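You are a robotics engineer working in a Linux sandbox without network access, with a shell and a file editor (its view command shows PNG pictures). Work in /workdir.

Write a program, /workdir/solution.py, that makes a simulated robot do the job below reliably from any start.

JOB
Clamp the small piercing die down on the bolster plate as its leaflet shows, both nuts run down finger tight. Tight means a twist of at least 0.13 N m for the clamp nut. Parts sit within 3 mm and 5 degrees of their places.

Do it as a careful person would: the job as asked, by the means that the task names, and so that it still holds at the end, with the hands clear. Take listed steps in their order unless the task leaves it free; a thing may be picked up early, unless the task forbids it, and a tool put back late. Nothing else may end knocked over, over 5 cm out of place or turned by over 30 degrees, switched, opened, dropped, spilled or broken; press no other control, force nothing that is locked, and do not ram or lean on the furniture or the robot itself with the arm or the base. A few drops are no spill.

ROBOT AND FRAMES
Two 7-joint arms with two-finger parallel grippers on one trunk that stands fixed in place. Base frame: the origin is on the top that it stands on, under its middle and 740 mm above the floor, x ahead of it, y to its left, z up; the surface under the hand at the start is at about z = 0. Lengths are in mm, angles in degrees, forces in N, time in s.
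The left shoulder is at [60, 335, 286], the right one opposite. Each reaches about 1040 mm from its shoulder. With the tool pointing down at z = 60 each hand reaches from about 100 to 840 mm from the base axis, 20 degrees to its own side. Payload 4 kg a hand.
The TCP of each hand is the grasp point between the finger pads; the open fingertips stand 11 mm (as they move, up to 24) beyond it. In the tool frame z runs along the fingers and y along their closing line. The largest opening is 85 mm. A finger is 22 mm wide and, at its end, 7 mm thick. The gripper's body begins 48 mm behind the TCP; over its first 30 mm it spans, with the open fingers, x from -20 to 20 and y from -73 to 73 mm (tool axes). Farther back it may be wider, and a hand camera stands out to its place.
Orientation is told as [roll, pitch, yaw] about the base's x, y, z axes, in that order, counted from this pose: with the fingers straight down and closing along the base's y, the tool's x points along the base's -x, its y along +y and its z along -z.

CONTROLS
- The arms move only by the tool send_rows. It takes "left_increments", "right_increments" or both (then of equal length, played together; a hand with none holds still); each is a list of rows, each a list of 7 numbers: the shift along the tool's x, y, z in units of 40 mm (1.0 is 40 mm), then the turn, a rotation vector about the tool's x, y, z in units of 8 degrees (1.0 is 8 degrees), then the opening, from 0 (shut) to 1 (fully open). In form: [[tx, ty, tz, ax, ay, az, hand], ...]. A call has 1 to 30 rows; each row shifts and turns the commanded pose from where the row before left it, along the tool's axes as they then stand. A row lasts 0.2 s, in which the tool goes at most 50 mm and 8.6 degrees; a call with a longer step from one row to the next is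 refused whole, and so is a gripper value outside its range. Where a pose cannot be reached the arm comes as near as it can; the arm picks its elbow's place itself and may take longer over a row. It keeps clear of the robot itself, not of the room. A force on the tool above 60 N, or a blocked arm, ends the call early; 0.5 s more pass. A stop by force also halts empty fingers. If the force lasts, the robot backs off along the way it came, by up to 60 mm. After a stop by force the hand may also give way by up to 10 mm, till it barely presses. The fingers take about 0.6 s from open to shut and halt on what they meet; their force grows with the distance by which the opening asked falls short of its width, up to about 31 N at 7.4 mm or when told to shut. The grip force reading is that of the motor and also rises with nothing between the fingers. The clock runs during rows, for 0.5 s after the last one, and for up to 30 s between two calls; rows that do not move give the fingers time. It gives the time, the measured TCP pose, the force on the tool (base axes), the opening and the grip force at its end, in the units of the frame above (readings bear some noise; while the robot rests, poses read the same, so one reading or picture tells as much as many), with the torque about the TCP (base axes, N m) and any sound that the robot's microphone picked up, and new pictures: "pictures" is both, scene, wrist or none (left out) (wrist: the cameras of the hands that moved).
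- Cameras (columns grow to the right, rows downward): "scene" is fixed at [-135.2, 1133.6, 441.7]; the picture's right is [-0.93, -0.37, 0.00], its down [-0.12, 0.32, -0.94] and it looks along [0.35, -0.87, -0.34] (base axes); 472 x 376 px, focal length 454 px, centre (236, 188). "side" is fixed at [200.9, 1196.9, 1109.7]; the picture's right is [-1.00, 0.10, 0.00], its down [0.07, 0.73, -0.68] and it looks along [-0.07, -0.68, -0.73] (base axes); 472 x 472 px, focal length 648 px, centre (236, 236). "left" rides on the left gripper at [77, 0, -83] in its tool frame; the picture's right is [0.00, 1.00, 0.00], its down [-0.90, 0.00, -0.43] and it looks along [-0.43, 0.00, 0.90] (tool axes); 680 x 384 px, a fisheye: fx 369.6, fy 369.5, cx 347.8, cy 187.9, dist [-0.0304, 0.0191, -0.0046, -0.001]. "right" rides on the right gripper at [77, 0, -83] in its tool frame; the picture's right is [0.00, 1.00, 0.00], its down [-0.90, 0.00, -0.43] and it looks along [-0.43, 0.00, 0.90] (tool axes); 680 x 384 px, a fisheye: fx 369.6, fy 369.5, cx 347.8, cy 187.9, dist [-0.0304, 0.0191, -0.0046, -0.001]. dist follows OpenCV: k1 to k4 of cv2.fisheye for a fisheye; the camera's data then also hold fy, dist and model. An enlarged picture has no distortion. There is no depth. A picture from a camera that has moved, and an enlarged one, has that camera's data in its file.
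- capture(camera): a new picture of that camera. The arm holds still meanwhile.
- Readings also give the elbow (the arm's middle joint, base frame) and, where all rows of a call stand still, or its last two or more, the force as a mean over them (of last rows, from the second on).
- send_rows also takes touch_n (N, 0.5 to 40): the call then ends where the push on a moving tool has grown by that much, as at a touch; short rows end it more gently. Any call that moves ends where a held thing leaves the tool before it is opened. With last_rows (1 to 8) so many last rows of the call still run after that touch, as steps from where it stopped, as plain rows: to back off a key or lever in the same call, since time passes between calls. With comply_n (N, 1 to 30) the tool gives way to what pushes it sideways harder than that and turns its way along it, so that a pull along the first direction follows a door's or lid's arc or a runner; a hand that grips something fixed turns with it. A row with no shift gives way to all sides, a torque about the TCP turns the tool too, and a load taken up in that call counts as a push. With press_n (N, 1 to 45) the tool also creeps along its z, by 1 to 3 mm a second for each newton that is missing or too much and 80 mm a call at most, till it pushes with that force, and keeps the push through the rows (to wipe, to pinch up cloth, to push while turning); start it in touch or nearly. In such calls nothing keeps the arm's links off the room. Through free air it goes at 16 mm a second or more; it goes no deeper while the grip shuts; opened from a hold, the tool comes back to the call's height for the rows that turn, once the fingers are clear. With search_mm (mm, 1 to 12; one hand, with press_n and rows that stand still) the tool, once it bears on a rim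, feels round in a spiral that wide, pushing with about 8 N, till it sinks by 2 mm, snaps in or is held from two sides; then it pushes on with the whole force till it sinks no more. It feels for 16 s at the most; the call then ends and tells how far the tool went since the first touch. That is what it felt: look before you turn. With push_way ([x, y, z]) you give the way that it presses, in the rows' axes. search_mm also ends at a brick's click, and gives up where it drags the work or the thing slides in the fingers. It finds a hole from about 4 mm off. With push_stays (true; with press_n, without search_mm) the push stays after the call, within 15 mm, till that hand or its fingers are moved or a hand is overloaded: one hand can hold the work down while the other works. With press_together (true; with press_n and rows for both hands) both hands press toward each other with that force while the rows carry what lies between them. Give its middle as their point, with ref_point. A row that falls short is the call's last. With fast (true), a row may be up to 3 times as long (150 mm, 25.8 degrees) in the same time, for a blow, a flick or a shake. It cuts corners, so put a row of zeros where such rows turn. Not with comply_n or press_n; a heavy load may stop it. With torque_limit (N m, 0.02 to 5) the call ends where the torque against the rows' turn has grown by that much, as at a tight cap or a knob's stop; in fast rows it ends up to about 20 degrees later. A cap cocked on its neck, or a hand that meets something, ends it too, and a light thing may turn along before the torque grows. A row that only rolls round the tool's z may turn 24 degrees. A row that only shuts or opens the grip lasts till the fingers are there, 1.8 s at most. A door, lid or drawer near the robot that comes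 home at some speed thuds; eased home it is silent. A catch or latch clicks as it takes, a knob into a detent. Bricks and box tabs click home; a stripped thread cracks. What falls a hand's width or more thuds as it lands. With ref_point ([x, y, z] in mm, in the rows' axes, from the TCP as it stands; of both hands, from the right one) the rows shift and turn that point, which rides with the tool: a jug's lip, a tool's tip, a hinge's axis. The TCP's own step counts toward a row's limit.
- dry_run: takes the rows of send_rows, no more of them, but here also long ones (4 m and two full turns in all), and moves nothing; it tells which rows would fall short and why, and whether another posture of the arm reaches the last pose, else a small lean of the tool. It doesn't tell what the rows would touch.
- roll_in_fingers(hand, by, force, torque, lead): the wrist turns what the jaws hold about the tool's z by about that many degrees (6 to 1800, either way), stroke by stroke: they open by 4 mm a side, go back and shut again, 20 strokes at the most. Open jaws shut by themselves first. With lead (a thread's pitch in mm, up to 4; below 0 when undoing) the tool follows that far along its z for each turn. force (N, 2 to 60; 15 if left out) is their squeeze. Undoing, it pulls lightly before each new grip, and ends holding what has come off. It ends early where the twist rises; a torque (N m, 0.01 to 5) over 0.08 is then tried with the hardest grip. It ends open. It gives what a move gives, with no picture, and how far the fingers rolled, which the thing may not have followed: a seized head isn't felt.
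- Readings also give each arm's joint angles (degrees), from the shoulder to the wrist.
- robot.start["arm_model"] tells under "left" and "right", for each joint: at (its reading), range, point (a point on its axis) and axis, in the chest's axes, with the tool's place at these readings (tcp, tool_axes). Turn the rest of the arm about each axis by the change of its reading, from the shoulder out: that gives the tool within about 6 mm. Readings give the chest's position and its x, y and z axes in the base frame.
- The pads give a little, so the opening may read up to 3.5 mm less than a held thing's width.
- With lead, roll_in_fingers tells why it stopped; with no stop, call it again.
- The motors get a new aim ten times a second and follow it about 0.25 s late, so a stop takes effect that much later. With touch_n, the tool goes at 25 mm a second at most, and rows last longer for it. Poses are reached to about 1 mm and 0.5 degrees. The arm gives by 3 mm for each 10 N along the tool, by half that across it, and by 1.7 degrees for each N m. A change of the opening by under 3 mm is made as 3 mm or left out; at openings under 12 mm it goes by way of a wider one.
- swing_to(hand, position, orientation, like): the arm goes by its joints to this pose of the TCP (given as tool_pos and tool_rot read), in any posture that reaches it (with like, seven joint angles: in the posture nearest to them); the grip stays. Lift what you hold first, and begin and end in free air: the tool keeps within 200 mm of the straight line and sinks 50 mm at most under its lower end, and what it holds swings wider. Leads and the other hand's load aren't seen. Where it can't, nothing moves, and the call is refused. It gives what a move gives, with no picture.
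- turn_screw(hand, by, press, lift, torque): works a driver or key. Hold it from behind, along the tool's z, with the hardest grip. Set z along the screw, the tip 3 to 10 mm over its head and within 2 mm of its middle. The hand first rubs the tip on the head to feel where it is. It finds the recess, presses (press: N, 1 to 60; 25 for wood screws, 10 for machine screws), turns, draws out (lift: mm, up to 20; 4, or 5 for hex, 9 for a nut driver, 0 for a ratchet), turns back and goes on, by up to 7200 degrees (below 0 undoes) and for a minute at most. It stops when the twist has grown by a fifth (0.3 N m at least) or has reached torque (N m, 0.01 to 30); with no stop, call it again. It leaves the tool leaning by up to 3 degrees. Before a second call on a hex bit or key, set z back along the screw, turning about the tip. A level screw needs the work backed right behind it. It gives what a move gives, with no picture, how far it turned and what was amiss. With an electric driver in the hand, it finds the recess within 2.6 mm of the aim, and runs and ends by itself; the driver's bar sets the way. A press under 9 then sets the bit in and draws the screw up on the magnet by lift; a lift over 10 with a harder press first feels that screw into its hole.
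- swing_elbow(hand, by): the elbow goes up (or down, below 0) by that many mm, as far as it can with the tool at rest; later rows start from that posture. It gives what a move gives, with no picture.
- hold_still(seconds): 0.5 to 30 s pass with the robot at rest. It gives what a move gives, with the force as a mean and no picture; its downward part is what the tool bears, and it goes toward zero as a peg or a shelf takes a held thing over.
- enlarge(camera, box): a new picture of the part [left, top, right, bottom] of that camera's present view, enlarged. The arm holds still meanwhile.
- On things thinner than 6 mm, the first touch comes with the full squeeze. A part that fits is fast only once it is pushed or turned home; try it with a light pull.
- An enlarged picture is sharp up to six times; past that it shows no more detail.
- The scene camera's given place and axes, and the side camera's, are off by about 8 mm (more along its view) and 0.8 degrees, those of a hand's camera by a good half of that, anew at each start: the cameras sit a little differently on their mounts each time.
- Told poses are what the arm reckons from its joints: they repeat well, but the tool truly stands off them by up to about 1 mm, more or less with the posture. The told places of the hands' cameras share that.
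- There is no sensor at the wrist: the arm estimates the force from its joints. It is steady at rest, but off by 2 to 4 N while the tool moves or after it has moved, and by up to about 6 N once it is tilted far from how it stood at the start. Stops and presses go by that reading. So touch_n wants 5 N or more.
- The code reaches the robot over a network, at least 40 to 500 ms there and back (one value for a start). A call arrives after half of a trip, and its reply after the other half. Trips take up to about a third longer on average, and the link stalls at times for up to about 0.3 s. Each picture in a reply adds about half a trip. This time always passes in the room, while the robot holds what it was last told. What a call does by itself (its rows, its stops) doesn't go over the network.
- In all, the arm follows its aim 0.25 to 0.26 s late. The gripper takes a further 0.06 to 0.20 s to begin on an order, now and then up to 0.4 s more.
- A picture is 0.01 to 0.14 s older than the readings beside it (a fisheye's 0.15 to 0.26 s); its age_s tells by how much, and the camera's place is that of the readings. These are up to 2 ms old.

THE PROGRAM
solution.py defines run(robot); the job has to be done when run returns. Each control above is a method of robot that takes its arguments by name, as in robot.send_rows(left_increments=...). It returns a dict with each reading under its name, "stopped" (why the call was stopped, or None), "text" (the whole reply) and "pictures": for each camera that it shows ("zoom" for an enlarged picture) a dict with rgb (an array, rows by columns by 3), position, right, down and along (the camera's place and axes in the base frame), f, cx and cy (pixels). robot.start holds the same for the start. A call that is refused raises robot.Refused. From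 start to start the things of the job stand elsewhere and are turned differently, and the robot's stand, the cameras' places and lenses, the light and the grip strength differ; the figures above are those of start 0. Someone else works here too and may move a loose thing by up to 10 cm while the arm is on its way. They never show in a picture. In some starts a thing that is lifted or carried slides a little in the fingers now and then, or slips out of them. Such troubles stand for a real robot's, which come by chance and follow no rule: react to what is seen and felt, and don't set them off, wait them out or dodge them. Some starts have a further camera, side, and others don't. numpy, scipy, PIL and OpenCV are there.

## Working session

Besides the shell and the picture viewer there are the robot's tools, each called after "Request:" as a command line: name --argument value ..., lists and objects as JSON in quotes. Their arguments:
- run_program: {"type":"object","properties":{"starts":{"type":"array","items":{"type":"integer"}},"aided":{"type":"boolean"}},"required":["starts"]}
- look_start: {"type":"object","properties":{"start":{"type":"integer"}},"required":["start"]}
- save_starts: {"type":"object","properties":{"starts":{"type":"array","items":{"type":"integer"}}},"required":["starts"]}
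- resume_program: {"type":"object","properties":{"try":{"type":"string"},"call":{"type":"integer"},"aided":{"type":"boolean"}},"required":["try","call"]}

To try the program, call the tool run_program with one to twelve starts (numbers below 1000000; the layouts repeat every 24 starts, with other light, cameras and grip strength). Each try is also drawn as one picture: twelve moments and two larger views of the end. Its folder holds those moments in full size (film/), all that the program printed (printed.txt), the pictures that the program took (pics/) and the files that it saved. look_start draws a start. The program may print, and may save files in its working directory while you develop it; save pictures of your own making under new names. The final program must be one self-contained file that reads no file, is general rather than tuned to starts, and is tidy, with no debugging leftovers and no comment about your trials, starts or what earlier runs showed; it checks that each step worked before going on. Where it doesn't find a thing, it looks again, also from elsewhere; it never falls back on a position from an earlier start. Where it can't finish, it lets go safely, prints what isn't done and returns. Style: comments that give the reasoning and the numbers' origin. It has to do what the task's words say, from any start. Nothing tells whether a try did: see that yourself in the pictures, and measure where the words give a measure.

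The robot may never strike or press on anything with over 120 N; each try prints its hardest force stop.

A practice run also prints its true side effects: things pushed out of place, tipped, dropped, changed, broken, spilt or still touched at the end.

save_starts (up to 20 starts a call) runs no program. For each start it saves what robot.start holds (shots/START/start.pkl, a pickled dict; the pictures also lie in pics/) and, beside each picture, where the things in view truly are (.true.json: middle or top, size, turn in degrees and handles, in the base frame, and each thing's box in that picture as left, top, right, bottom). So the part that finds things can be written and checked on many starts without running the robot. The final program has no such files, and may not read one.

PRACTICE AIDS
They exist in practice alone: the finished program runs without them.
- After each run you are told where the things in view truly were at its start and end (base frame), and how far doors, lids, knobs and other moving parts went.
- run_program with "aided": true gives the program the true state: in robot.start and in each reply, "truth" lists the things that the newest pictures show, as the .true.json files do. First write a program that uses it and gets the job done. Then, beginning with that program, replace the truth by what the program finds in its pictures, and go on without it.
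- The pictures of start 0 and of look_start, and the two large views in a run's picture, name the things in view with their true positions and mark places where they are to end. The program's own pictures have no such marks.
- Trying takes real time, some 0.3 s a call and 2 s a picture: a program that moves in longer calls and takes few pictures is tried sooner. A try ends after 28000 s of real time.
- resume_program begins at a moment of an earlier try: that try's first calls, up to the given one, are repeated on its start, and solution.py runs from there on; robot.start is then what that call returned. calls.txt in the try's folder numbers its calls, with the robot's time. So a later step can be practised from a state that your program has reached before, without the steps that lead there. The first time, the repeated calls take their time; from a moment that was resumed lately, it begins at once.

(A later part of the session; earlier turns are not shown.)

```bash
cd /workdir && cat src/d_arm.py src/e_bench.py
```

```text
# ---------------------------------------------------------------- the arms

DOWN = np.diag([-1.0, 1.0, -1.0])      # tool axes at roll, pitch and yaw zero
# The hand camera in the tool frame as the robot tells it; its true place on
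# the mount is measured at each start.
CAMERA = pose((77.0, 0.0, -83.8), turn([0, -25.48, 0]) @ turn([0, 0, 90]))
SHOULDER = {"left": np.array([60.0, 330.0, 286.0]), "right": np.array([60.0, -330.0, 286.0])}
UPPER_ARM, FOREARM, HAND = 420.8, 314.4, 309.5   # from robot.start["arm_model"]
LINK_RADIUS = 48.0
# Shoulder to wrist: 244 mm with the elbow at its stop, 735 mm stretched.
WRIST_RANGE = (256.0, 724.0)
FULL_OPENING = 85.0
TOUCH = 8.0                            # N; the force reading wanders by up to 6 N on the move


def tip_reach(opening):
    """How far the fingertips stand beyond the TCP: they ride on links 57 mm long."""
    def along(width):
        return np.sqrt(57.15 ** 2 - (width / 2 - 5.0) ** 2)
    return 11.3 + along(opening) - along(FULL_OPENING)


def hand_boxes(opening):
    """The hand as boxes [low corner, high corner] in the tool frame; the first six are the fingers."""
    pad, tip = opening / 2, tip_reach(opening)
    finger = [[(-11, pad, tip - 40), (11, pad + 7.5, tip)],
              [(-11, pad, tip - 40), (11, pad + 14, tip - 6)],
              [(-18, pad, tip - 60), (18, pad + 33, tip - 38)]]
    other = [[(low[0], -high[1], low[2]), (high[0], -low[1], high[2])] for low, high in finger]
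    links = max(pad + 33, pad / 2 + 52)
    body = [[(-20, -links, tip - 78), (20, links, tip - 56)],
            [(-20, -70, -104), (20, 70, tip - 76)],
            [(-39, -39, -HAND), (39, 39, -98)],       # palm and wrist
            [(38, -16, -135), (101, 16, -84)],        # camera on its stalk
            [(38, -51, -178), (81, 51, -137)],        # the arm's own camera housing
            [(-56, -16, -130), (-30, 16, -84)]]       # plug housing
    return np.array(finger + other + body, float)


def box_solid(box):
    return np.c_[np.vstack([np.eye(3), -np.eye(3)]), np.r_[box[1], -box[0]]]


def box_gap(boxes, spheres):
    """Least distance between boxes and spheres [x, y, z, radius] given in the same frame."""
    if not len(spheres):
        return np.inf
    centres = spheres[None, :, :3]
    outside = np.maximum(np.maximum(boxes[:, :1] - centres, centres - boxes[:, 1:]), 0)
    return (norm(outside, axis=2) - spheres[:, 3]).min()


def rod(start, end, radius):
    """A rod as a row of spheres."""
    count = int(norm(np.subtract(end, start)) / (0.6 * radius)) + 2
    return np.linspace([*start, radius], [*end, radius], count)


def rod_gap(start, end, spheres):
    """Least distance between the axis of a rod and spheres."""
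    span = end - start
    share = np.clip((spheres[:, :3] - start) @ span / (span @ span), 0, 1)
    return (norm(start + np.outer(share, span) - spheres[:, :3], axis=1) - spheres[:, 3]).min()


def tool_pose(position, yaw, lean=(0, 0, 0)):
    """The tool pointing down, turned by the yaw and then leant by a level rotation vector."""
    return pose(position, turn(lean) @ turn([0, 0, yaw]) @ DOWN)


def yaw_and_lean(tool):
    axis = np.cross([0, 0, -1.0], tool[:3, 2])
    lean = axis / max(norm(axis), 1e-9) * tilt_of(tool)
    return yaw_of(turn(-lean) @ tool[:3, :3] @ DOWN), lean


class Load:
    """A thing in the fingers: its pose in the tool frame, and the opening that it keeps them at."""

    def __init__(self, thing, grip, held, width):
        self.thing, self.shape, self.grip, self.held, self.width = thing, thing.shape, grip, held, width


class Arm:
    """One arm.  Rows are steps from the commanded pose, which is therefore kept in `aim`."""

    def __init__(self, robot, name):
        self.robot, self.name, self.shoulder = robot, name, SHOULDER[name]
        self.reply = robot.start
        self.aim = self.tool
        self.opening = FULL_OPENING      # as asked; 0 while gripping
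        self.mount = CAMERA
        self.load = None

    def reading(self, key):
        return np.array(self.reply[f"{self.name}_{key}"], float)

    @property
    def tool(self):
        rotation = Rotation.from_euler("xyz", self.reading("tool_rot"), degrees=True).as_matrix()
        return pose(self.reading("tool_pos"), rotation @ DOWN)

    @property
    def width(self):
        return float(self.reading("width"))

    def posture(self, tool):
        """Elbow, wrist and strain (0 = easy) with the elbow up, or None if out of reach."""
        wrist = tool[:3, 3] - HAND * tool[:3, 2]
        span = wrist - self.shoulder
        distance = norm(span)
        if not WRIST_RANGE[0] <= distance <= WRIST_RANGE[1] or norm(span[:2]) < 120:
            return None
        hinge = np.array([-span[1], span[0], 0]) / norm(span[:2])
        lift = np.arccos((UPPER_ARM ** 2 + distance ** 2 - FOREARM ** 2) / (2 * UPPER_ARM * distance))
        elbow = self.shoulder + turn(-np.degrees(lift) * hinge) @ span * UPPER_ARM / distance
        forearm = (wrist - elbow) / FOREARM
        bend_axis = np.cross(forearm, tool[:3, 2])
        bend = np.degrees(np.arctan2(norm(bend_axis), forearm @ tool[:3, 2]))
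        roll = np.degrees(np.arctan2(abs(bend_axis @ tool[:3, 0]), -bend_axis @ tool[:3, 1]))
        # Joints 6 and 7 end at 117 and 175 degrees, and a straight wrist is singular.
        if not 15 <= bend <= 110 or roll > 165 or bend_axis @ hinge <= 0:
            return None
        strain = max(0, 290 - distance, distance - 680) / 40 + max(0, roll - 110) / 50
        return elbow, wrist, strain

    def easy_yaw(self, point):
        """The yaw in the middle of joint 7's range, for a wrist over that point."""
        return np.degrees(np.arctan2(point[1] - self.shoulder[1], point[0] - self.shoulder[0])) - 180

    def wound_yaw(self, tool):
        """Yaw counted so that going from one to another never crosses the stop of joint 7."""
        middle = self.easy_yaw(tool[:2, 3] - HAND * tool[:2, 2])
        return middle + wrap(yaw_and_lean(tool)[0] - middle)

    def steps(self, start, end, stride=36.0):
        """Poses from start (left out) to end, each within one row of the one before."""
        first, last = self.wound_yaw(start), self.wound_yaw(end)
        if norm(turn_vector(inv(start) @ end)) < 25 and norm(end[:3, 3] - start[:3, 3]) < 60:
            last = first + wrap(last - first)
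        lean, last_lean = yaw_and_lean(start)[1], yaw_and_lean(end)[1]
        shift = end[:3, 3] - start[:3, 3]
        count = int(max(norm(shift) / stride, np.hypot(last - first, norm(last_lean - lean)) / 7.5)) + 1
        return [tool_pose(start[:3, 3] + k * shift, first + k * (last - first), lean + k * (last_lean - lean))
                for k in np.arange(1, count + 1) / count]

    def rows(self, path):
        rows = []
        for before, after in zip([self.aim] + path, path):
            step = inv(before) @ after
            rows.append([*map(float, np.r_[step[:3, 3] / 40, turn_vector(step) / 8]),
                         min(1.0, self.opening / FULL_OPENING)])
        return {f"{self.name}_increments": rows}

    def take(self, reply):
        """Note a reply, and whether the load is still there."""
        self.reply = reply
        self.aim = self.tool
        if self.load and (abs(self.width - self.load.width) > 3 or "left the tool" in (reply["stopped"] or "")):
            # Fingers that went on shutting might take hold of something else.
            load, self.load, self.opening = self.load, None, self.width
            raise Trouble(f"the {load.shape.name} has slipped out of the fingers")

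    def play(self, path, **options):
        """Send the poses as rows; returns why the arm stopped, or None."""
        for first in range(0, len(path), 30):
            part = path[first:first + 30]
            self.take(self.robot.send_rows(**self.rows(part), **options))
            error = inv(self.tool) @ part[-1]
            if self.reply["stopped"] or norm(error[:3, 3]) > 10:
                return self.reply["stopped"] or "the arm fell short"
            # In free air most of what is missing is sag, which the next move should make up for;
            # the rest is friction in the joints, which turns with the way they go.
            self.aim = part[-1] if options else self.tool @ nudge(0.3 * np.r_[error[:3, 3], turn_vector(error)])
        return None

    def move(self, goal, stride=36.0, **options):
        return self.play(self.steps(self.aim, goal, stride) + [goal], **options)

    def home_in(self, goal):
        """Small moves till the measured pose is the goal, to the joints' play of 0.3 mm."""
        for _ in range(4):
            error = inv(self.tool) @ goal
            if norm(error[:3, 3]) < 0.3 and norm(turn_vector(error)) < 0.2:
                return
            self.move(goal)

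    def lower(self, goal, force=TOUCH, **options):
        """Go to a pose by feel; returns why the arm stopped before it, or None."""
        return self.move(goal, stride=5.0, touch_n=force, **options)

    def feel_for_hole(self):
        """Feel round in a spiral till the load sinks over its posts, and push it down with 10 N."""
        down = [*map(float, -self.aim[2, :3])]
        self.take(self.robot.send_rows(**self.rows([self.aim] * 3), press_n=10, search_mm=4, push_way=down))

    def can_follow(self, path):
        """The robot's own word on a path: it knows its joints and its body."""
        some = [path[k] for k in np.unique(np.linspace(0, len(path) - 1, 30).astype(int))]
        return not self.robot.dry_run(**self.rows(some)).get(f"{self.name} hand would fall short")

    def set_opening(self, opening):
        self.opening = float(np.clip(opening, 0, FULL_OPENING))
        self.play([self.aim] * 3)

    def fingers(self):
        """The fingers as solids in the tool frame."""
        return [box_solid(box) for box in hand_boxes(self.width)[:6]]

    def look(self, point=None, radius=None):
        """An enlarged picture round a point, or of all that the fingers leave free."""
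        box = [70.0, 0.0, 625.0, 270.0]
        if point is not None:
            lens = self.robot.start["pictures"][self.name]
            seen = apply(inv(self.tool @ self.mount), point)
            angle = np.arctan2(norm(seen[:2]), seen[2])          # the fisheye is nearly equidistant
            middle = [lens["cx"], lens["cy"]] + lens["f"] * angle * seen[:2] / max(norm(seen[:2]), 1e-9)
            half = lens["f"] * np.arctan2(radius, norm(seen))
            size = np.array(lens["rgb"].shape[1::-1])
            middle = np.clip(middle, 20, size - 20)
            box = [*map(float, np.r_[np.maximum(middle - half, 0), np.minimum(middle + half, size)])]
        picture = self.robot.enlarge(camera=self.name, box=box)["pictures"]["zoom"]
        # The camera's axes are told more finely than the tool's angles.
        axes = np.array([picture["right"], picture["down"], picture["along"]]).T @ CAMERA[:3, :3].T
        tool = pose(self.reading("tool_pos"), Rotation.from_matrix(axes).as_matrix())
        return Shot(picture, tool, self.mount, self.fingers())


# ---------------------------------------------------------------- the bench

# Where parts may lie: the bench top, short of the wall and of the next job.
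BENCH_LOW, BENCH_HIGH = np.array([-100.0, -360.0]), np.array([720.0, 780.0])
WALL_BEHIND = 385.0                    # from the middle of the bolster, which is bolted to the bench
# The robot's camera pole (foot, bracket, leaning tube) and the columns of its arms.
ROBOT_BODY = np.vstack(
    [np.c_[arc(0, 0, 40, 50, spacing=5)[:, :3], np.full(63, 3.0)], rod((0, 0, 40), (0, 0, 80), 36),
     rod((-5, 0, 100), (-180, 0, 800), 22)]
    + [rod((-120, y, 90), (65, y, 90), 11) for y in (-25, -8, 8, 25)]
    + [rod((*shoulder[:2], 0), (*shoulder[:2], 300), 49) for shoulder in SHOULDER.values()])
PARTS = {DIE: 1, WASHER: 2, HEEL: 2, RISER: 2, STRAP: 2, NUT: 2}
# Heights in the finished stack.
RISER_TOP = PLATE_TOP + RISER.height
SHOE_TOP = RISER_TOP + DIE.level
STRAP_TOP = SHOE_TOP + STRAP.height
WASHER_TOP = STRAP_TOP + WASHER.height
# Grid of the search in a wide view, and the least score that a true find has there.
WIDE_SEARCH = {RISER: (1.5, 0.6), DIE: (2.0, 0.45), HEEL: (1.5, 0.55), STRAP: (2.0, 0.5),
               WASHER: (1.5, 0.65), NUT: (1.0, 0.55), BOLSTER: (3.0, 0.3), BLANK: (3.0, 0.5)}


def sightings(shots, shape, floor=0.0, low=BENCH_LOW, high=BENCH_HIGH):
    """Where a shape shows in wide views, the best supported place first: [(support, pose)]."""
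    step, least = WIDE_SEARCH[shape]
    finds = []
    for shot in shots:
        first, last = np.maximum(shot.tool[:2, 3] - 330, low), np.minimum(shot.tool[:2, 3] + 330, high)
        if (last > first + 20).all():
            finds += [(score, place) for score, place in search(shot, shape, first, last, step, floor, 8)
                      if score > least and right_colour(shot, shape, place)]
    finds.sort(key=lambda find: -find[0])
    places = []
    for score, place in finds:
        if all(apart(place, other) > max(16, 0.8 * shape.size[1]) for _, other in places):
            # A print or a reflection does not lie at the same spot in a second view.
            again = [other_score for other_score, other in finds if apart(place, other) < 12]
            places.append((score + 0.3 * sum(again[1:2]), place))
    return sorted(places, key=lambda find: -find[0])


class Thing:
    """A shape at a pose."""

    def __init__(self, shape, place):
        self.shape, self.place = shape, place
        self.doubtful = False            # so far it has only shown faintly, from afar

    def covers(self, point, margin=0.0):
        return (abs(apply(inv(self.place), point)[:2]) < self.shape.size[:2] / 2 + margin).all()

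    def seen_at(self, place):
        """Take a new pose; of those that look alike, the one nearest to the old pose."""
        change = yaw_of(inv(self.place) @ place)
        self.place = place @ flat(yaw=(wrap(change, self.shape.period) if self.shape.period else 0) - change)


class Bench:
    """What is known to stand where."""

    def __init__(self):
        self.bolster = None              # a Thing
        self.leaflet = None              # the pose of its foot
        self.others = []                 # Things that are no part of the job
        self.loose, self.mounted = [], []
        self.mirages = []                # Things of wide views that were not there on a close look

    def tall(self):
        """Spheres for all that rises above the carrying height."""
        spheres = [ROBOT_BODY]
        if self.bolster:
            spheres.append([[self.bolster.place[0, 3] + WALL_BEHIND + 1e5, 0, 0, 1e5]])
        if self.leaflet is not None:
            # Its face and its two sides; the radius of 8 mm is the doubt about its place.
            half, rods = LEAFLET_WIDTH / 2, []
            for x, _, z in np.linspace(0, [LEAFLET_DEPTH, 0, LEAFLET_HEIGHT], 25):
                rods += [line((x, -half, z), (x, half, z), 12)]
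                rods += [line((x, y, -1), (x, y, z + 6), 12) for y in (half, -half)]
            points = apply(self.leaflet, np.vstack(rods)[:, :3])
            spheres.append(np.c_[points, np.full(len(points), 8.0)])
        return np.vstack(spheres)

    def spheres(self, without=None):
        """Spheres for everything but one thing."""
        things = [self.bolster] + self.others + self.loose + self.mounted
        posts = [rod(*apply(self.bolster.place, [(x, y, bottom), (x, y, top + 3 - radius)]), radius)
                 for x, y, radius, bottom, top in BOLSTER.posts]
        return np.vstack([self.tall()] + posts
                         + [thing.shape.spheres(thing.place) for thing in things if thing is not without])

    def ground(self, point):
        """Height of the broad surface at a point."""
        if self.bolster.covers(point):
            return PLATE_TOP
        return REST_FLOOR if self.on_rest(point) else 0.0

    def on_rest(self, point):
        return any(thing.shape is REST and thing.covers(point) for thing in self.others)

    def taken(self, place):
        """Whether something that is known to be there fills the place of a pose."""
        point = place[:3, 3]
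        x, y, _ = apply(inv(self.leaflet), point)
        return (x > 0 and abs(y) < LEAFLET_WIDTH / 2) or any(
            thing.shape is not REST and thing.covers(point)
            and point[2] < thing.place[2, 3] + thing.shape.level - 3
            for thing in [self.bolster] + self.others + self.loose + self.mounted)

    def screens(self, without=None):
        """The solids of the bolster and what is on it."""
        return [solid for thing in [self.bolster] + self.mounted if thing is not without
                for solid in moved_solids(thing.place, thing.shape.solids)]

    def missing(self):
        """The parts that are neither mounted nor known to lie somewhere, one entry for each."""
        return [shape for shape, count in PARTS.items()
                for _ in range(count - sum(thing.shape is shape for thing in self.loose + self.mounted))]

    def lose(self, thing):
        """A thing is not where it was thought to be."""
        self.loose.remove(thing)
        if thing.doubtful:
            self.mirages.append(thing)

    def candidates(self, shots, shape, floors):
        """(Support, Thing) for whatever looks like the shape in wide views, lying at one of these heights."""
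        corners = apply(self.bolster.place, [(170 * a, 60 * b, 0) for a, b in SIGNS])[:, :2]
        found = []
        for floor in floors:
            within = (corners.min(axis=0), corners.max(axis=0)) if floor >= PLATE_TOP else ()
            places = [find for find in sightings(shots, shape, floor, *within) if not self.taken(find[1])]
            for support, place in places[:5]:
                place, share = best_fit(shots, shape, place)
                vain = sum(other.shape is shape and apart(place, other.place) < 12 for other in self.mirages)
                found.append((support + share - 0.4 * vain, Thing(shape, place)))
        return found

    def take_stock(self, shots, least):
        """Add the missing parts that wide views show with at least that much support."""
        for shape in dict.fromkeys(self.missing()):
            # Parts lie on the bench and washers on their rest; one that has fallen may lie on the bolster.
            for floors in ([0, REST.height] if shape is WASHER else [0], [PLATE_TOP, SHOE_TOP, STRAP_TOP]):
                found = self.candidates(shots, shape, floors) if shape in self.missing() else []
                for support, thing in sorted(found, key=lambda find: -find[0]):
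                    if support > least and shape in self.missing() and not any(
                            other.shape is shape and apart(thing.place, other.place) < 0.8 * shape.size[1]
                            for other in self.loose + self.mounted):
                        thing.doubtful = support < 1.6
                        self.loose.append(thing)
                        note('stock', shape.name, support, thing.place[:3, 3], float(yaw_of(thing.place)))
        # The rest shows little of itself, but it lies under the two washers.
        washers = [thing.place[:3, 3] for thing in self.loose if thing.shape is WASHER and thing.place[2, 3] > 6]
        if len(washers) == 2 and abs(norm(washers[1] - washers[0]) - RIB_SPACING) < 5:
            along = washers[1] - washers[0]
            self.others = [thing for thing in self.others if thing.shape is not REST] + [
                Thing(REST, flat(*np.mean(washers, axis=0)[:2], 0, np.degrees(np.arctan2(along[1], along[0]))))]
```

```bash
cd /workdir && cat src/f_plan.py
```

```text
# ---------------------------------------------------------------- planning

OVER_ALL = 305.0                       # TCP height at which the fingertips clear the leaflet
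PARK = {"left": tool_pose((150, 670, OVER_ALL), -105), "right": tool_pose((290, -540, OVER_ALL), -150)}
CARRY = STUD_TOP + 22                  # nothing in the hand travels lower than this
APPROACH = 30.0                        # the last stretch to a thing is made along the fingers, by feel
PLAY = 10.0                            # the fingers open this much wider than what they take


class Grip:
    """A way to hold a shape: `pose` is the tool's in the shape's frame."""

    def __init__(self, shape, direction, width, lean=0, along=0.0, tip=None):
        # The tool leans about its closing line, so the pads stay flat on the thing.  Its axis goes
        # through the middle of what the pads cover; the fingers' lowest corner is at the height `tip`.
        tip = shape.tip if tip is None else tip
        rotation = turn([0, 0, direction - 90]) @ turn([0, lean, 0]) @ DOWN
        middle = (max(tip, 0) + shape.height) / 2
        self.depth = (middle - tip - 11 * abs(rotation[2, 0])) / abs(rotation[2, 2])
        # A nut taken askew turns till its flats lie on the pads.
        self.askew = wrap(direction - 30, 60) if shape is NUT else 0
        self.width = shape.size[1] if self.askew else width
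        centre = apply(flat(yaw=direction - 90), (along, 0, middle))
        self.pose = pose(centre + (self.depth - tip_reach(self.width)) * rotation[:, 2], rotation)
        self.opening, self.lean = width + PLAY, lean
        self.drop = 1.5 - tip if tip < 0 else 0.0       # fingers that reach below it let it go this high
        # Things slide in the fingers by several mm, so a grip on less than 10 mm is a poor one.
        self.cost = abs(lean) / 10 + abs(self.askew) / 8 + abs(along) / 5 + max(0, 10 - shape.height + tip)


def grips_of(shape, deep=False):
    """The ways to hold a shape, the best first; deep ones reach below it."""
    # Long things can also be taken off their middle, where there is no room for better.
    shares = (0, 0.15, -0.15, 0.3, -0.3) if shape in (RISER, STRAP) else (0,)
    grips = [Grip(shape, direction, width, lean, share * shape.size[0 if direction % 180 else 1], tip)
             for direction, width in shape.grips for share in shares
             for lean in (0, 10, -10, 20, -20, 26, -26, 35, -35)
             for tip in [shape.tip] + deep * [REST_FLOOR + 2 - REST.height]]
    return sorted((grip for grip in grips if grip.depth >= 0), key=lambda grip: grip.cost)


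def alike(shape, place):
    """The poses that are as good as this one."""
    period = 30 if shape is NUT else shape.period or 30
    return [place @ flat(yaw=yaw) for yaw in range(0, 360, period)]


def hand_gap(tool, boxes, spheres):
    """Least distance from boxes in the tool frame to spheres."""
    near = spheres[norm(spheres[:, :3] - apply(tool, (0, 0, -130)), axis=1) - spheres[:, 3] < 230]
    return box_gap(boxes, np.c_[apply(inv(tool), near[:, :3]), near[:, 3]])


class Planner:
    """Chooses arms, grips and routes that keep clear of what is on the bench."""

    def __init__(self, bench, arms):
        self.bench, self.arms = bench, arms
        self.active = None               # the arm that is not parked
        self.failed = []                 # (arm, tool pose) that were tried in vain

    def arms_in_turn(self):
        return sorted(self.arms, key=lambda arm: arm is not self.active)

    def parked_other(self, arm):
        other = next(other for other in self.arms if other is not arm)
        elbow, wrist, _ = other.posture(PARK[other.name])
        return np.vstack([rod(other.shoulder, elbow, LINK_RADIUS), rod(elbow, wrist, LINK_RADIUS),
                          rod(wrist, PARK[other.name][:3, 3], 60)])

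    @staticmethod
    def room(arm, tool, boxes, spheres):
        """(Room round hand and forearm, strain) at a pose; no room if it is out of reach."""
        posture = arm.posture(tool)
        if posture is None:
            return -np.inf, 0.0
        elbow, wrist, strain = posture
        high = spheres[spheres[:, 2] + spheres[:, 3] > 200]
        links = min(rod_gap(elbow, wrist, high), rod_gap(wrist, wrist + 140 * tool[:3, 2], high))
        return min(hand_gap(tool, boxes, spheres), links - LINK_RADIUS), strain

    def effort(self, arm, place, grip, spheres):
        """How hard it is to come straight down to a grip on a thing at that place; inf if it can't be."""
        tool, boxes = place @ grip.pose, hand_boxes(grip.opening)
        if any(arm is tried and norm(tool[:3, 3] - there[:3, 3]) < 10 and norm(turn_vector(inv(tool) @ there)) < 5
               for tried, there in self.failed):
            return np.inf
        tips = apply(tool, [(11 * a, (grip.width / 2 + 4) * b, tip_reach(grip.width)) for a, b in SIGNS])
        if any(tip[2] < self.bench.ground(tip) + 0.3 for tip in tips):
            return np.inf
        spheres = spheres[spheres[:, 2] + spheres[:, 3] > tips[:, 2].min() - 0.3]
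        worst = 0.0
        for there in [tool, tool @ flat(z=-APPROACH)] + [raised(tool, z) for z in (30, 60, CARRY - place[2, 3])]:
            gap, strain = self.room(arm, there, boxes, spheres)
            if gap < 1.0:
                return np.inf
            worst = max(worst, strain + max(0, 8 - gap) / 2)
        return worst

    def transfer(self, thing, targets, upright=False):
        """The easiest (cost, arm, grip, target) that takes a thing to one of the targets."""
        best, spheres = (np.inf, None, None, None), self.bench.spheres(without=thing)
        on_rib = self.bench.on_rest(thing.place[:3, 3]) and abs(thing.place[2, 3] - REST.height) < 1
        for arm in self.arms_in_turn():
            around = np.vstack([spheres, self.parked_other(arm)])
            for grip in grips_of(thing.shape, deep=on_rib and thing.shape is WASHER):
                cost = grip.cost + 0.5 * (arm is not self.active)
                if cost >= best[0] or (upright and grip.lean):
                    continue
                cost += self.effort(arm, thing.place, grip, around)
                for target in targets:
                    if cost < best[0]:
                        total = cost + self.effort(arm, raised(target, grip.drop), grip, around)
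                        best = (total, arm, grip, target) if total < best[0] else best
        return best

    def free_spots(self, thing):
        """Places in the open middle of the bench to set a thing down, the roomiest first."""
        spheres = self.bench.spheres(without=thing)
        spheres = spheres[spheres[:, 2] - spheres[:, 3] < CARRY]
        grid = [np.array([x, y, 0.0]) for x in range(180, 560, 20) for y in range(-100, 620, 20)]
        room = [(norm(spheres[:, :2] - point[:2], axis=1) - spheres[:, 3]).min() for point in grid]
        spots = []
        for index in np.argsort(room)[::-1]:
            spot = pose(grid[index])
            if room[index] > thing.shape.radius + 15 and not self.bench.taken(spot) \
                    and all(apart(spot, other) > 80 for other in spots):
                spots.append(spot)
        return spots

    def by_way_of_bench(self, thing, targets, upright):
        """Where no one grip serves both ends: a transfer to a free spot from which one does."""
        start, best = thing.place, (np.inf, None, None, None)
        for spot in self.free_spots(thing)[:6]:
            for stop in (spot @ flat(yaw=yaw) for yaw in range(0, 360, 45)):
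                thing.place = stop
                onward = self.transfer(thing, targets, upright)[0]
                thing.place = start
                if onward < best[0]:
                    cost, *rest = self.transfer(thing, [stop])
                    best = (cost + onward, *rest) if cost + onward < best[0] else best
            if best[1]:
                break
        return best

    def route(self, arm, goal):
        """Poses from where the arm is to a goal; both are at the carrying height or above."""
        boxes = hand_boxes(arm.width if arm.load else max(arm.width, arm.opening))
        if arm.load:
            corners = apply(arm.load.held, arm.load.shape.corners)
            boxes = np.vstack([boxes, [[corners.min(axis=0), corners.max(axis=0)]]])
        spheres = np.vstack([self.bench.tall(), self.parked_other(arm)])
        start = arm.aim
        # A wide berth on the way, or what the ends allow.
        gaps = [self.room(arm, end, boxes, spheres)[0] for end in (start, goal)]
        least = min([25.0] + [gap - 2 for gap in gaps if gap > -np.inf])
        if gaps[1] < 0:
            raise Trouble(f"no room for the {arm.name} hand where it should go")
        halfway = (arm.wound_yaw(start) + arm.wound_yaw(goal)) / 2
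        side = np.sign(arm.shoulder[1])
        for via in (None, (330, 260 * side), (330, 100), (330, 520 * side), (230, 100 * side)):
            for height in (0, 190, 240, OVER_ALL, OVER_ALL + 45):
                first, last = (raised(end, max(0, height - end[2, 3])) for end in (start, goal))
                middle = [tool_pose((*via, max(first[2, 3], last[2, 3])), halfway)] if via else []
                corners = [start, first] + middle + [last, goal]
                path = [step for a, b in zip(corners, corners[1:]) if not np.allclose(a, b)
                        for step in arm.steps(a, b)]
                if all(self.room(arm, step, boxes, spheres)[0] >= least for step in path[1:]):
                    return path + [goal]
        raise Trouble(f"no clear way for the {arm.name} arm")
```

```bash
cd /workdir && cat src/g_job.py
```

```text
# ---------------------------------------------------------------- the job

# Hand places (x, y, yaw) from which every spot of the bench is seen from two sides.
SURVEY = {"left": [(420, 520, -130), (190, 560, -120), (280, 240, -190)],
          "right": [(230, -30, -150), (420, -70, -170), (340, 170, -110)]}
# The leaflet's steps: each part with its seat on the bolster and the top of the posts that it goes
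# over.  A strap has its bend over the middle of the heel block and its open end on the die's shoe.
STEPS = ([(RISER, flat(side * DOWEL_X, 0, PLATE_TOP, 90), DOWEL_TOP) for side in (1, -1)]
         + [(DIE, flat(0, 0, RISER_TOP), DOWEL_TOP)]
         + [(HEEL, flat(side * RING_X, 0, PLATE_TOP), PLATE_TOP) for side in (1, -1)]
         + [(STRAP, flat(yaw=yaw) @ flat(RING_X - 38, 0, SHOE_TOP), STUD_TOP) for yaw in (0, 180)]
         + [(WASHER, flat(side * STUD_X, 0, STRAP_TOP), STUD_TOP) for side in (1, -1)]
         + [(NUT, flat(side * STUD_X, 0, WASHER_TOP), STUD_TOP) for side in (1, -1)])
HOVER = 14.0                           # a part is checked this far above what it will meet
PILOT = 10.0                           # a nut drops this far over the stud's plain end
TWIST = 0.28                           # N m: twice what is asked, since the wrist only estimates it
SEEN, PLAINLY_SEEN = 0.5, 0.7          # share of its outline that a part shows when it is there
OFF_SEAT, OFF_ANGLE = 2.2, 3.5         # of the 3 mm and 5 degrees allowed, leaving room for error


class Job:
    def __init__(self, robot):
        self.robot = robot
        self.arms = [Arm(robot, "left"), Arm(robot, "right")]
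        self.bench = Bench()
        self.planner = Planner(self.bench, self.arms)
        self.thing = None                # the part that is being worked on

    # ------------------------------------------------------------ getting about

    def travel(self, arm, goal):
        """Go to a pose at the carrying height or above, with the other arm parked."""
        active = self.planner.active
        if active not in (None, arm):
            self.travel(active, PARK[active.name])
        self.planner.active = arm
        stopped = arm.play(self.planner.route(arm, goal))
        note('  at', arm.name, arm.reading('elbow').round(), arm.reading('joint angles').round())
        if stopped:
            raise Trouble(f"the {arm.name} arm stopped on its way: {stopped}")

    def try_travel(self, arm, goal):
        """The same for a pose that is not needed; whether there was a way."""
        try:
            self.planner.route(arm, goal)
        except Trouble:
            return False
        self.travel(arm, goal)
        return True

    def rise(self, arm):
        """Straight up, till hand and load are at the carrying height."""
        lowest = apply(arm.aim, (0, 0, tip_reach(arm.width)))[2] - 11 * abs(arm.aim[2, 0])
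        if arm.load:
            lowest = min(lowest, apply(arm.aim @ arm.load.held, arm.load.shape.corners)[:, 2].min())
        stopped = lowest < CARRY - 1 and arm.move(raised(arm.aim, CARRY - lowest), stride=18.0)
        if stopped:
            raise Trouble(f"the {arm.name} arm stopped as it rose: {stopped}")

    def let_go(self, arm):
        arm.load = None
        arm.set_opening(arm.width + PLAY)
        self.rise(arm)

    # ------------------------------------------------------------ finding things

    def survey(self, arm, turned=0):
        arm.opening = FULL_OPENING
        return [arm.look() for x, y, yaw in SURVEY[arm.name]
                if self.try_travel(arm, tool_pose((x, y, OVER_ALL), yaw + turned))]

    def measure_camera(self, arm):
        """Four views of the bolster, a quarter turn apart and from two heights."""
        plate = self.bench.bolster.place
        outward = arm.easy_yaw(plate[:2, 3])
        for side in (1, -1):
            shots = []
            for along, height, yaw in ((-40, 240, -135), (40, 150, -45), (-40, 150, 45), (40, 240, 135)):
                self.travel(arm, tool_pose(apply(plate, (side * along, 0, height)), outward + side * yaw))
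                shots.append(arm.look(apply(plate, (side * along / 2, 0, 40)), 130))
            mount, plate, share = calibrate(shots, plate)
            note('calibrate', arm.name, six(inv(CAMERA) @ mount), six(plate), share)
            if share > 0.65:
                arm.mount, self.bench.bolster.place = mount, plate
                return
        raise Trouble(f"the {arm.name} camera's views of the bolster do not agree")

    def get_bearings(self):
        """Find the bolster, measure both cameras against it, and map the bench."""
        bench, shots = self.bench, []
        for arm in self.arms:
            arm.move(raised(arm.aim, OVER_ALL - arm.aim[2, 3]))
        self.arms[1].move(PARK["right"])
        for arm in self.arms:
            own = self.survey(arm)
            for turned in (50, -50, None):
                found = [] if bench.bolster else sightings(own, BOLSTER)
                if found and found[0][0] > 0.6:
                    bench.bolster = Thing(BOLSTER, found[0][1])
                if bench.bolster:
                    break
                if turned is None:
                    raise Trouble("the bolster plate is not to be seen")
                own += self.survey(arm, turned)
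            shots += own
            bench.leaflet = find_leaflet(shots)[1]
            self.measure_camera(arm)
            for shot in own:
                shot.mount = arm.mount
        bench.leaflet = find_leaflet(shots)[1]
        bench.others = [Thing(BLANK, place) for _, place in sightings(shots, BLANK)
                        if not bench.bolster.covers(place[:3, 3], 60) and not bench.taken(place)][:1]
        note('leaflet', bench.leaflet[:2, 3], float(yaw_of(bench.leaflet)), [thing.place[:2, 3] for thing in bench.others])
        self.take_stock(shots, 1.35)
        self.restock()

    def take_stock(self, shots, least):
        """Note the missing parts that wide views show, and have a close look at the doubtful ones."""
        self.bench.take_stock(shots, least)
        for thing in list(self.bench.loose):
            if thing.doubtful:
                self.look_up(thing)

    def restock(self):
        """Look round, from ever new sides and with ever less doubt, till no part is missing."""
        shots = []
        for turned, least in ((0, 1.35), (50, 1.2), (-50, 0.9)):
            for arm in self.planner.arms_in_turn():
                if self.bench.missing():
                    shots = shots[-3:] + self.survey(arm, turned)
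                    self.take_stock(shots, least)
        if self.bench.missing():
            raise Trouble(f"a {self.bench.missing()[0].name} is nowhere to be seen")

    def look_up(self, thing):
        """Go to where a thing should be and look; if it is not there, it counts as missing."""
        x, y, _ = apply(thing.place, thing.shape.middle)
        views = ((arm, tool_pose((x, y, height), arm.easy_yaw((x, y)) + yaw)) for height in (CARRY + 35, OVER_ALL)
                 for arm in self.planner.arms_in_turn() for yaw in (0, 45, -45, 90, -90, 135, -135))
        arm = next((arm for arm, view in views if self.try_travel(arm, view)), None)
        if not (arm and self.spot(arm, thing)):
            self.bench.lose(thing)

    def close_look(self, arm, thing, margin):
        shot = arm.look(apply(thing.place, thing.shape.middle), thing.shape.radius + margin)
        shot.screens += self.bench.screens(without=thing)
        return shot

    def spot(self, arm, thing):
        """Look closely for a thing where it was last seen; whether it is there."""
        shape, place = thing.shape, thing.place
        shots = [self.close_look(arm, thing, 30)]
        note('shot', 'spot', shots[0], shape, place)
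        finds = search(shots[0], shape, place[:2, 3] - 24, place[:2, 3] + 24, WIDE_SEARCH[shape][0] / 2, place[2, 3], 2)
        fits = [best_fit(shots, shape, find) for score, find in finds
                if score > 0.85 or score > 0.4 and right_colour(shots[0], shape, find)]
        note('spot', shape.name, [round(find[0], 2) for find in finds], [round(fit[1], 2) for fit in fits])
        if not fits:
            return False
        place, share = max(fits, key=lambda fit: fit[1])
        if share < PLAINLY_SEEN:
            # It may lie higher, lower or aslant.  A second view from another side settles that.
            pivot = flat(*place[:2, 3])
            for yaw in (70, -70, 35, -35):
                if self.try_travel(arm, pivot @ flat(z=20, yaw=yaw) @ inv(pivot) @ arm.aim):
                    shots.append(self.close_look(arm, thing, 30))
                    break
            ray = place[:3, 3] - shots[0].camera[:3, 3]
            fits = [best_fit(shots, shape, pose(ray * z / ray[2]) @ place, ANYHOW, (6, 4, 3, 2, 1.2, 0.8))
                    for z in (0, 6, -6, 12, -12)]
            place, share = max(fits, key=lambda fit: fit[1])
            note(' two views', share, six(place))
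            for floor in (self.bench.ground(place[:3, 3]), REST.height):
                if tilt_of(place) < 3 and abs(place[2, 3] - floor) < 2.5:
                    place = refine(shots, shape, flat(*place[:2, 3], floor, yaw_of(place)), ON_TABLE)[0]
        if share > SEEN:
            thing.seen_at(place)
            thing.doubtful = False
        return share > SEEN

    # ------------------------------------------------------------ handling

    def pick(self, arm, thing, grip):
        """Take a thing that the hand stands over, and lift it."""
        shape, goal = thing.shape, thing.place @ grip.pose
        near = goal @ flat(z=-max(APPROACH, shape.height - shape.tip + 10))
        path = arm.steps(arm.aim, near, 20.0) + [near]
        if not arm.can_follow(path + [goal]):
            self.planner.failed.append((arm, goal))
            raise Trouble(f"the {arm.name} arm cannot get at the {shape.name} that way")
        stopped = arm.play(path)
        if not stopped:
            arm.home_in(near)
            stopped = arm.lower(goal)
        note(' down', stopped, six(inv(goal) @ arm.tool), arm.reading('force'))
        if stopped and arm.tool[2, 3] > goal[2, 3] + 1.5:
            self.planner.failed.append((arm, goal))
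            raise Trouble(f"the fingers met something on their way to the {shape.name}")
        arm.home_in(goal)
        arm.set_opening(0)
        note(' grip', arm.width, grip.width, six(inv(goal) @ arm.tool), arm.reading('force'))
        if not grip.width - 4.5 < arm.width < grip.width + 1.5:
            raise Trouble(f"the fingers shut to {arm.width:.0f} mm at the {shape.name}")
        # The pads have set it straight.  It has not left its place yet, so its height is
        # known, and one picture shows how it sits in the hand.
        guess = arm.tool @ inv(grip.pose) @ flat(yaw=grip.askew)
        guess[2, 3] = thing.place[2, 3]
        shot = arm.look(apply(guess, shape.middle), norm(shape.size) / 2 + 6)
        place, share = refine([shot], shape, guess, (1.5, 1.5, 1.0, 0.01, 0.01, 1.0 if shape.period else 0.01))
        note('shot', 'held', shot, shape, guess)
        note(' held', share, six(inv(guess) @ place))
        if share < SEEN:
            raise Trouble(f"the {shape.name} does not sit in the fingers as it should")
        arm.load = Load(thing, grip, inv(shot.tool) @ place, arm.width)
        self.rise(arm)

    def check_hold(self, arm):
        """See anew how the load sits in the fingers, for it may have slid."""
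        shape, held = arm.load.shape, arm.load.held
        shot = arm.look(apply(arm.tool @ held, shape.middle), norm(shape.size) / 2 + 10)
        fits = []
        for slide in (0, 3, 6, 9, 12):
            # Between flat pads it can shift along the tool's x and z and turn about its y.
            slid = inv(shot.tool) @ raised(shot.tool @ held, -slide)
            pivot = pose(apply(slid, shape.middle))
            x, share = align([shot], shape,
                             lambda x, shot: (shot.tool @ pivot @ nudge(x) @ inv(pivot) @ slid, shot.camera),
                             (1.5, 0.6, 2, 0.3, 2, 0.3), (2.5, 1.8, 1.2, 0.8))
            fits.append((share - 0.05 * (slide > 0), pivot @ nudge(x) @ inv(pivot) @ slid))
        share, seen = max(fits, key=lambda fit: fit[0])
        note(' in hand', [round(fit[0], 2) for fit in fits], six(inv(held) @ seen), arm.width)
        note('shot', 'hold', shot, shape, shot.tool @ held)
        if share > SEEN:
            arm.load.held = seen

    def plate_shift(self, arm, point):
        """How the bolster round a point seems to be displaced in the arm's present posture.

        The arm misjudges its own place by a millimetre or two, differently in each posture.
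        Load and bolster seen from one and the same place share that error, so it drops out.
        """
        plate = self.bench.bolster.place
        shot = arm.look(point, 110)
        shot.screens += self.bench.screens() + moved_solids(shot.tool @ arm.load.held, arm.load.shape.solids)
        seen, share = refine([shot], BOLSTER, plate, (1.5, 1.5, 1.0, 0.15, 0.15, 0.3), (4, 3, 2, 1.2, 0.8))
        note(' plate', share, apply(seen @ inv(plate), point) - point, turn_vector(seen @ inv(plate)))
        note('shot', 'plate', shot, BOLSTER, plate)
        return seen @ inv(plate) if share > SEEN else np.eye(4)

    def put(self, arm, place, posts=0.0, short=0.0):
        """Set the load down at a place, or `short` above it, over posts that rise so high from there.

        Returns the place as the arm reckons it in its present posture.
        """
        load, target = arm.load, place

        def tool_for(height):
            return raised(target, height) @ inv(load.held)

        def gap():
            return (apply(arm.tool @ load.held, load.shape.middle) - apply(target, load.shape.middle))[2] - short

        hover = max(posts, short) + HOVER
        self.travel(arm, tool_for(CARRY - apply(place, load.shape.corners)[:, 2].min()))
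        for _ in range(3):
            arm.move(tool_for(hover), stride=15.0)
            self.check_hold(arm)
            if self.bench.bolster.covers(place[:3, 3]):
                target = self.plate_shift(arm, place[:3, 3]) @ place
            arm.home_in(tool_for(hover))
            stopped = arm.lower(tool_for(short if load.grip.drop else short - 3))
            note(' put', bool(stopped), gap(), six(inv(target) @ arm.tool @ load.held), arm.reading('force'))
            if gap() > 2:
                self.check_hold(arm)
            if gap() > 2 and posts:
                if gap() + short > posts - 5:
                    arm.feel_for_hole()
                else:
                    # On the posts, but binding: firmer, and giving way to them.
                    arm.lower(tool_for(short - 3), 2.5 * TOUCH, comply_n=4.0)
                note(' pushed', arm.reply['stopped'], gap(), arm.reading('force'))
            if gap() < 2:
                arm.move(arm.tool)       # take the push off
                return target
        raise Trouble(f"the {load.shape.name} stops {gap():.0f} mm above its place")

    def set_aside(self, arm):
        """Set the load down at a free spot."""
        self.rise(arm)
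        thing, grip = arm.load.thing, arm.load.grip
        spheres = np.vstack([self.bench.spheres(without=thing), self.planner.parked_other(arm)])
        for spot in self.planner.free_spots(thing):
            for place in (spot @ flat(yaw=yaw) for yaw in range(0, 360, 45)):
                if self.planner.effort(arm, raised(place, grip.drop), grip, spheres) < 3:
                    thing.place = self.put(arm, place @ flat(yaw=grip.askew), short=grip.drop)
                    return
        raise Trouble(f"there is no free spot for the {thing.shape.name}")

    def off_seat(self, arm, thing):
        """What a picture shows to be amiss with a part that should be at its place, or None."""
        shot = self.close_look(arm, thing, 15)
        place, share = refine([shot], thing.shape, thing.place, ON_TABLE)
        angle = abs(yaw_of(inv(thing.place) @ place)) if thing.shape.period else 0
        note(' check', thing.shape.name, share, six(inv(thing.place) @ place))
        note('shot', 'check', shot, thing.shape, thing.place)
        if share < SEEN:
            return f"the {thing.shape.name} is not seen at its place"
        if apart(place, thing.place) > OFF_SEAT or angle > OFF_ANGLE:
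            return f"the {thing.shape.name} is {apart(place, thing.place):.1f} mm and {angle:.0f} degrees off"
        return None

    # ------------------------------------------------------------ nuts

    def see_nut(self, arm, seat):
        """The pose of a nut that is somewhere on its stud."""
        shot = arm.look(apply(seat, (0, 0, 16)), 28)
        shot.screens += self.bench.screens()
        fits = [refine([shot], NUT, seat @ flat(0, 0, z, yaw), (0.4, 0.4, 2, 0.01, 0.01, 8), (2.5, 1.8, 1.2, 0.8))
                for z in range(0, 16, 3) for yaw in (0, 20, 40)]
        place, share = max(fits, key=lambda fit: fit[1])
        note(' nut', share, six(inv(seat) @ place))
        note('shot', 'nut', shot, NUT, seat)
        if share < SEEN:
            raise Trouble("the clamp nut is not seen on its stud")
        return flat(*seat[:2, 3], max(place[2, 3], seat[2, 3]), yaw_of(place))

    def roll(self, arm, by):
        """Turn the nut (clockwise from above if positive); whether the twist asked was reached."""
        arm.load = None
        arm.take(self.robot.roll_in_fingers(hand=arm.name, by=by, lead=float(np.sign(by) * PITCH), torque=TWIST))
        arm.opening = arm.width
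        note(' roll', by, arm.reply.get('fingers rolled'), arm.reply['stopped'], arm.tool[:3, 3], arm.width, arm.reading('force'))
        return "rose to the torque" in (arm.reply["stopped"] or "")

    def run_down(self, arm, seat):
        """Turn a nut that is held on the end of its stud till it is tight on the washer."""
        tight = self.roll(arm, 360)      # the first turn, while it is still held square
        for _ in range(10):
            nut = self.see_nut(arm, seat)
            gap = nut[2, 3] - seat[2, 3]
            if tight and gap > 2.5:
                # Stiff before it is down: it is crossed on the thread, so back off and start anew.
                self.roll(arm, -360)
                arm.set_opening(NUT.size[1] + PLAY)
                tight = False
                continue
            # The fingers go on the stud's axis, square to the flats and clear of the washer.
            grips = [nut @ Grip(NUT, direction, NUT.size[1], tip=4.5).pose for direction in range(30, 390, 60)]
            goal = min(grips, key=lambda goal: norm(turn_vector(inv(arm.aim) @ goal)))
            arm.lower(goal)
            arm.home_in(goal)
            # A nut that was tight and does not budge at a second try is done.
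            was_tight, tight = tight, self.roll(arm, int(min(1800, 360 * gap / PITCH + 360)))
            if was_tight and tight:
                return
        raise Trouble("the clamp nut does not run down")

    # ------------------------------------------------------------ one step of the leaflet

    def choose(self, shape, seat):
        """The part, arm, grip and target of the next move, and whether that target is the seat."""
        targets = alike(shape, self.bench.bolster.place @ seat)
        things = [thing for thing in self.bench.loose if thing.shape is shape]
        # One that lies on the bolster is in the way, so it goes first.
        things = [thing for thing in things if self.bench.bolster.covers(thing.place[:3, 3])] or things
        for planner in (self.planner.transfer, self.planner.by_way_of_bench):
            plans = [(*planner(thing, targets, shape is NUT), thing) for thing in things]
            cost, arm, grip, target, thing = min(plans, key=lambda plan: plan[0])
            if arm:
                note('PLAN', shape.name, arm.name, planner.__name__, cost, grip.width, grip.lean, grip.askew, grip.drop, thing.place[:3, 3])
                return thing, arm, grip, target, planner == self.planner.transfer
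        raise Trouble(f"neither arm can get at the {shape.name}")

    def move_part(self, shape, seat, posts):
        """Take a part to its seat, or else to a spot where it can be gripped better; whether it is seated."""
        seen = None
        for _ in range(5):
            thing, arm, grip, target, direct = self.choose(shape, seat)
            self.thing, arm.opening = thing, grip.opening
            self.travel(arm, raised(thing.place, CARRY - thing.place[2, 3]) @ grip.pose)
            if seen == (arm, thing):
                break
            if not self.spot(arm, thing):
                self.bench.lose(thing)
                raise Trouble(f"the {shape.name} is not where it was")
            seen = arm, thing
        self.pick(arm, thing, grip)
        target = target @ flat(yaw=grip.askew)
        if not direct:
            thing.place = self.put(arm, target, short=grip.drop)
            self.let_go(arm)
            return False
        short = STUD_TOP - PILOT - seat[2, 3] if shape is NUT else grip.drop
        thing.place = self.put(arm, target, max(0.0, posts - seat[2, 3]), short)
        if shape is NUT:
            self.run_down(arm, thing.place)
        self.let_go(arm)
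        amiss = shape is not NUT and self.off_seat(arm, thing)
        if amiss:
            raise Trouble(amiss)
        thing.place = target
        self.bench.loose.remove(thing)
        self.bench.mounted.append(thing)
        return True

    def free_hand(self):
        """Set down whatever the working hand holds, and lift the hand clear."""
        arm = self.planner.active
        if arm is None:
            return
        with contextlib.suppress(Trouble):
            if arm.load:
                self.set_aside(arm)
                arm.load = None
        with contextlib.suppress(Trouble):
            if arm.load:
                arm.lower(raised(arm.aim, -arm.aim[2, 3]))
        with contextlib.suppress(Trouble):
            self.let_go(arm)

    def mount(self, shape, seat, posts):
        for _ in range(10):
            try:
                if self.thing in self.bench.loose:
                    self.look_up(self.thing)
                self.restock()
                if self.move_part(shape, seat, posts):
                    return
                self.thing = None
            except Trouble as trouble:
                print(f"Trying again: {trouble}.")
                note(self.planner.active.tool[:3, 3], self.planner.active.reply['stopped'], truth(self, shape))
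                self.free_hand()
        raise Trouble(f"the {shape.name} could not be mounted")


def run(robot):
    job, done = Job(robot), 0
    try:
        job.get_bearings()
        for step in STEPS:
            job.mount(*step)
            done += 1
        print("The die is clamped: all parts are at their places and both nuts are tight.")
    except (Trouble, robot.Refused) as trouble:
        print(f"Not done: {trouble}. Still to be mounted: {', '.join(step[0].name for step in STEPS[done:])}.")
        job.free_hand()
```

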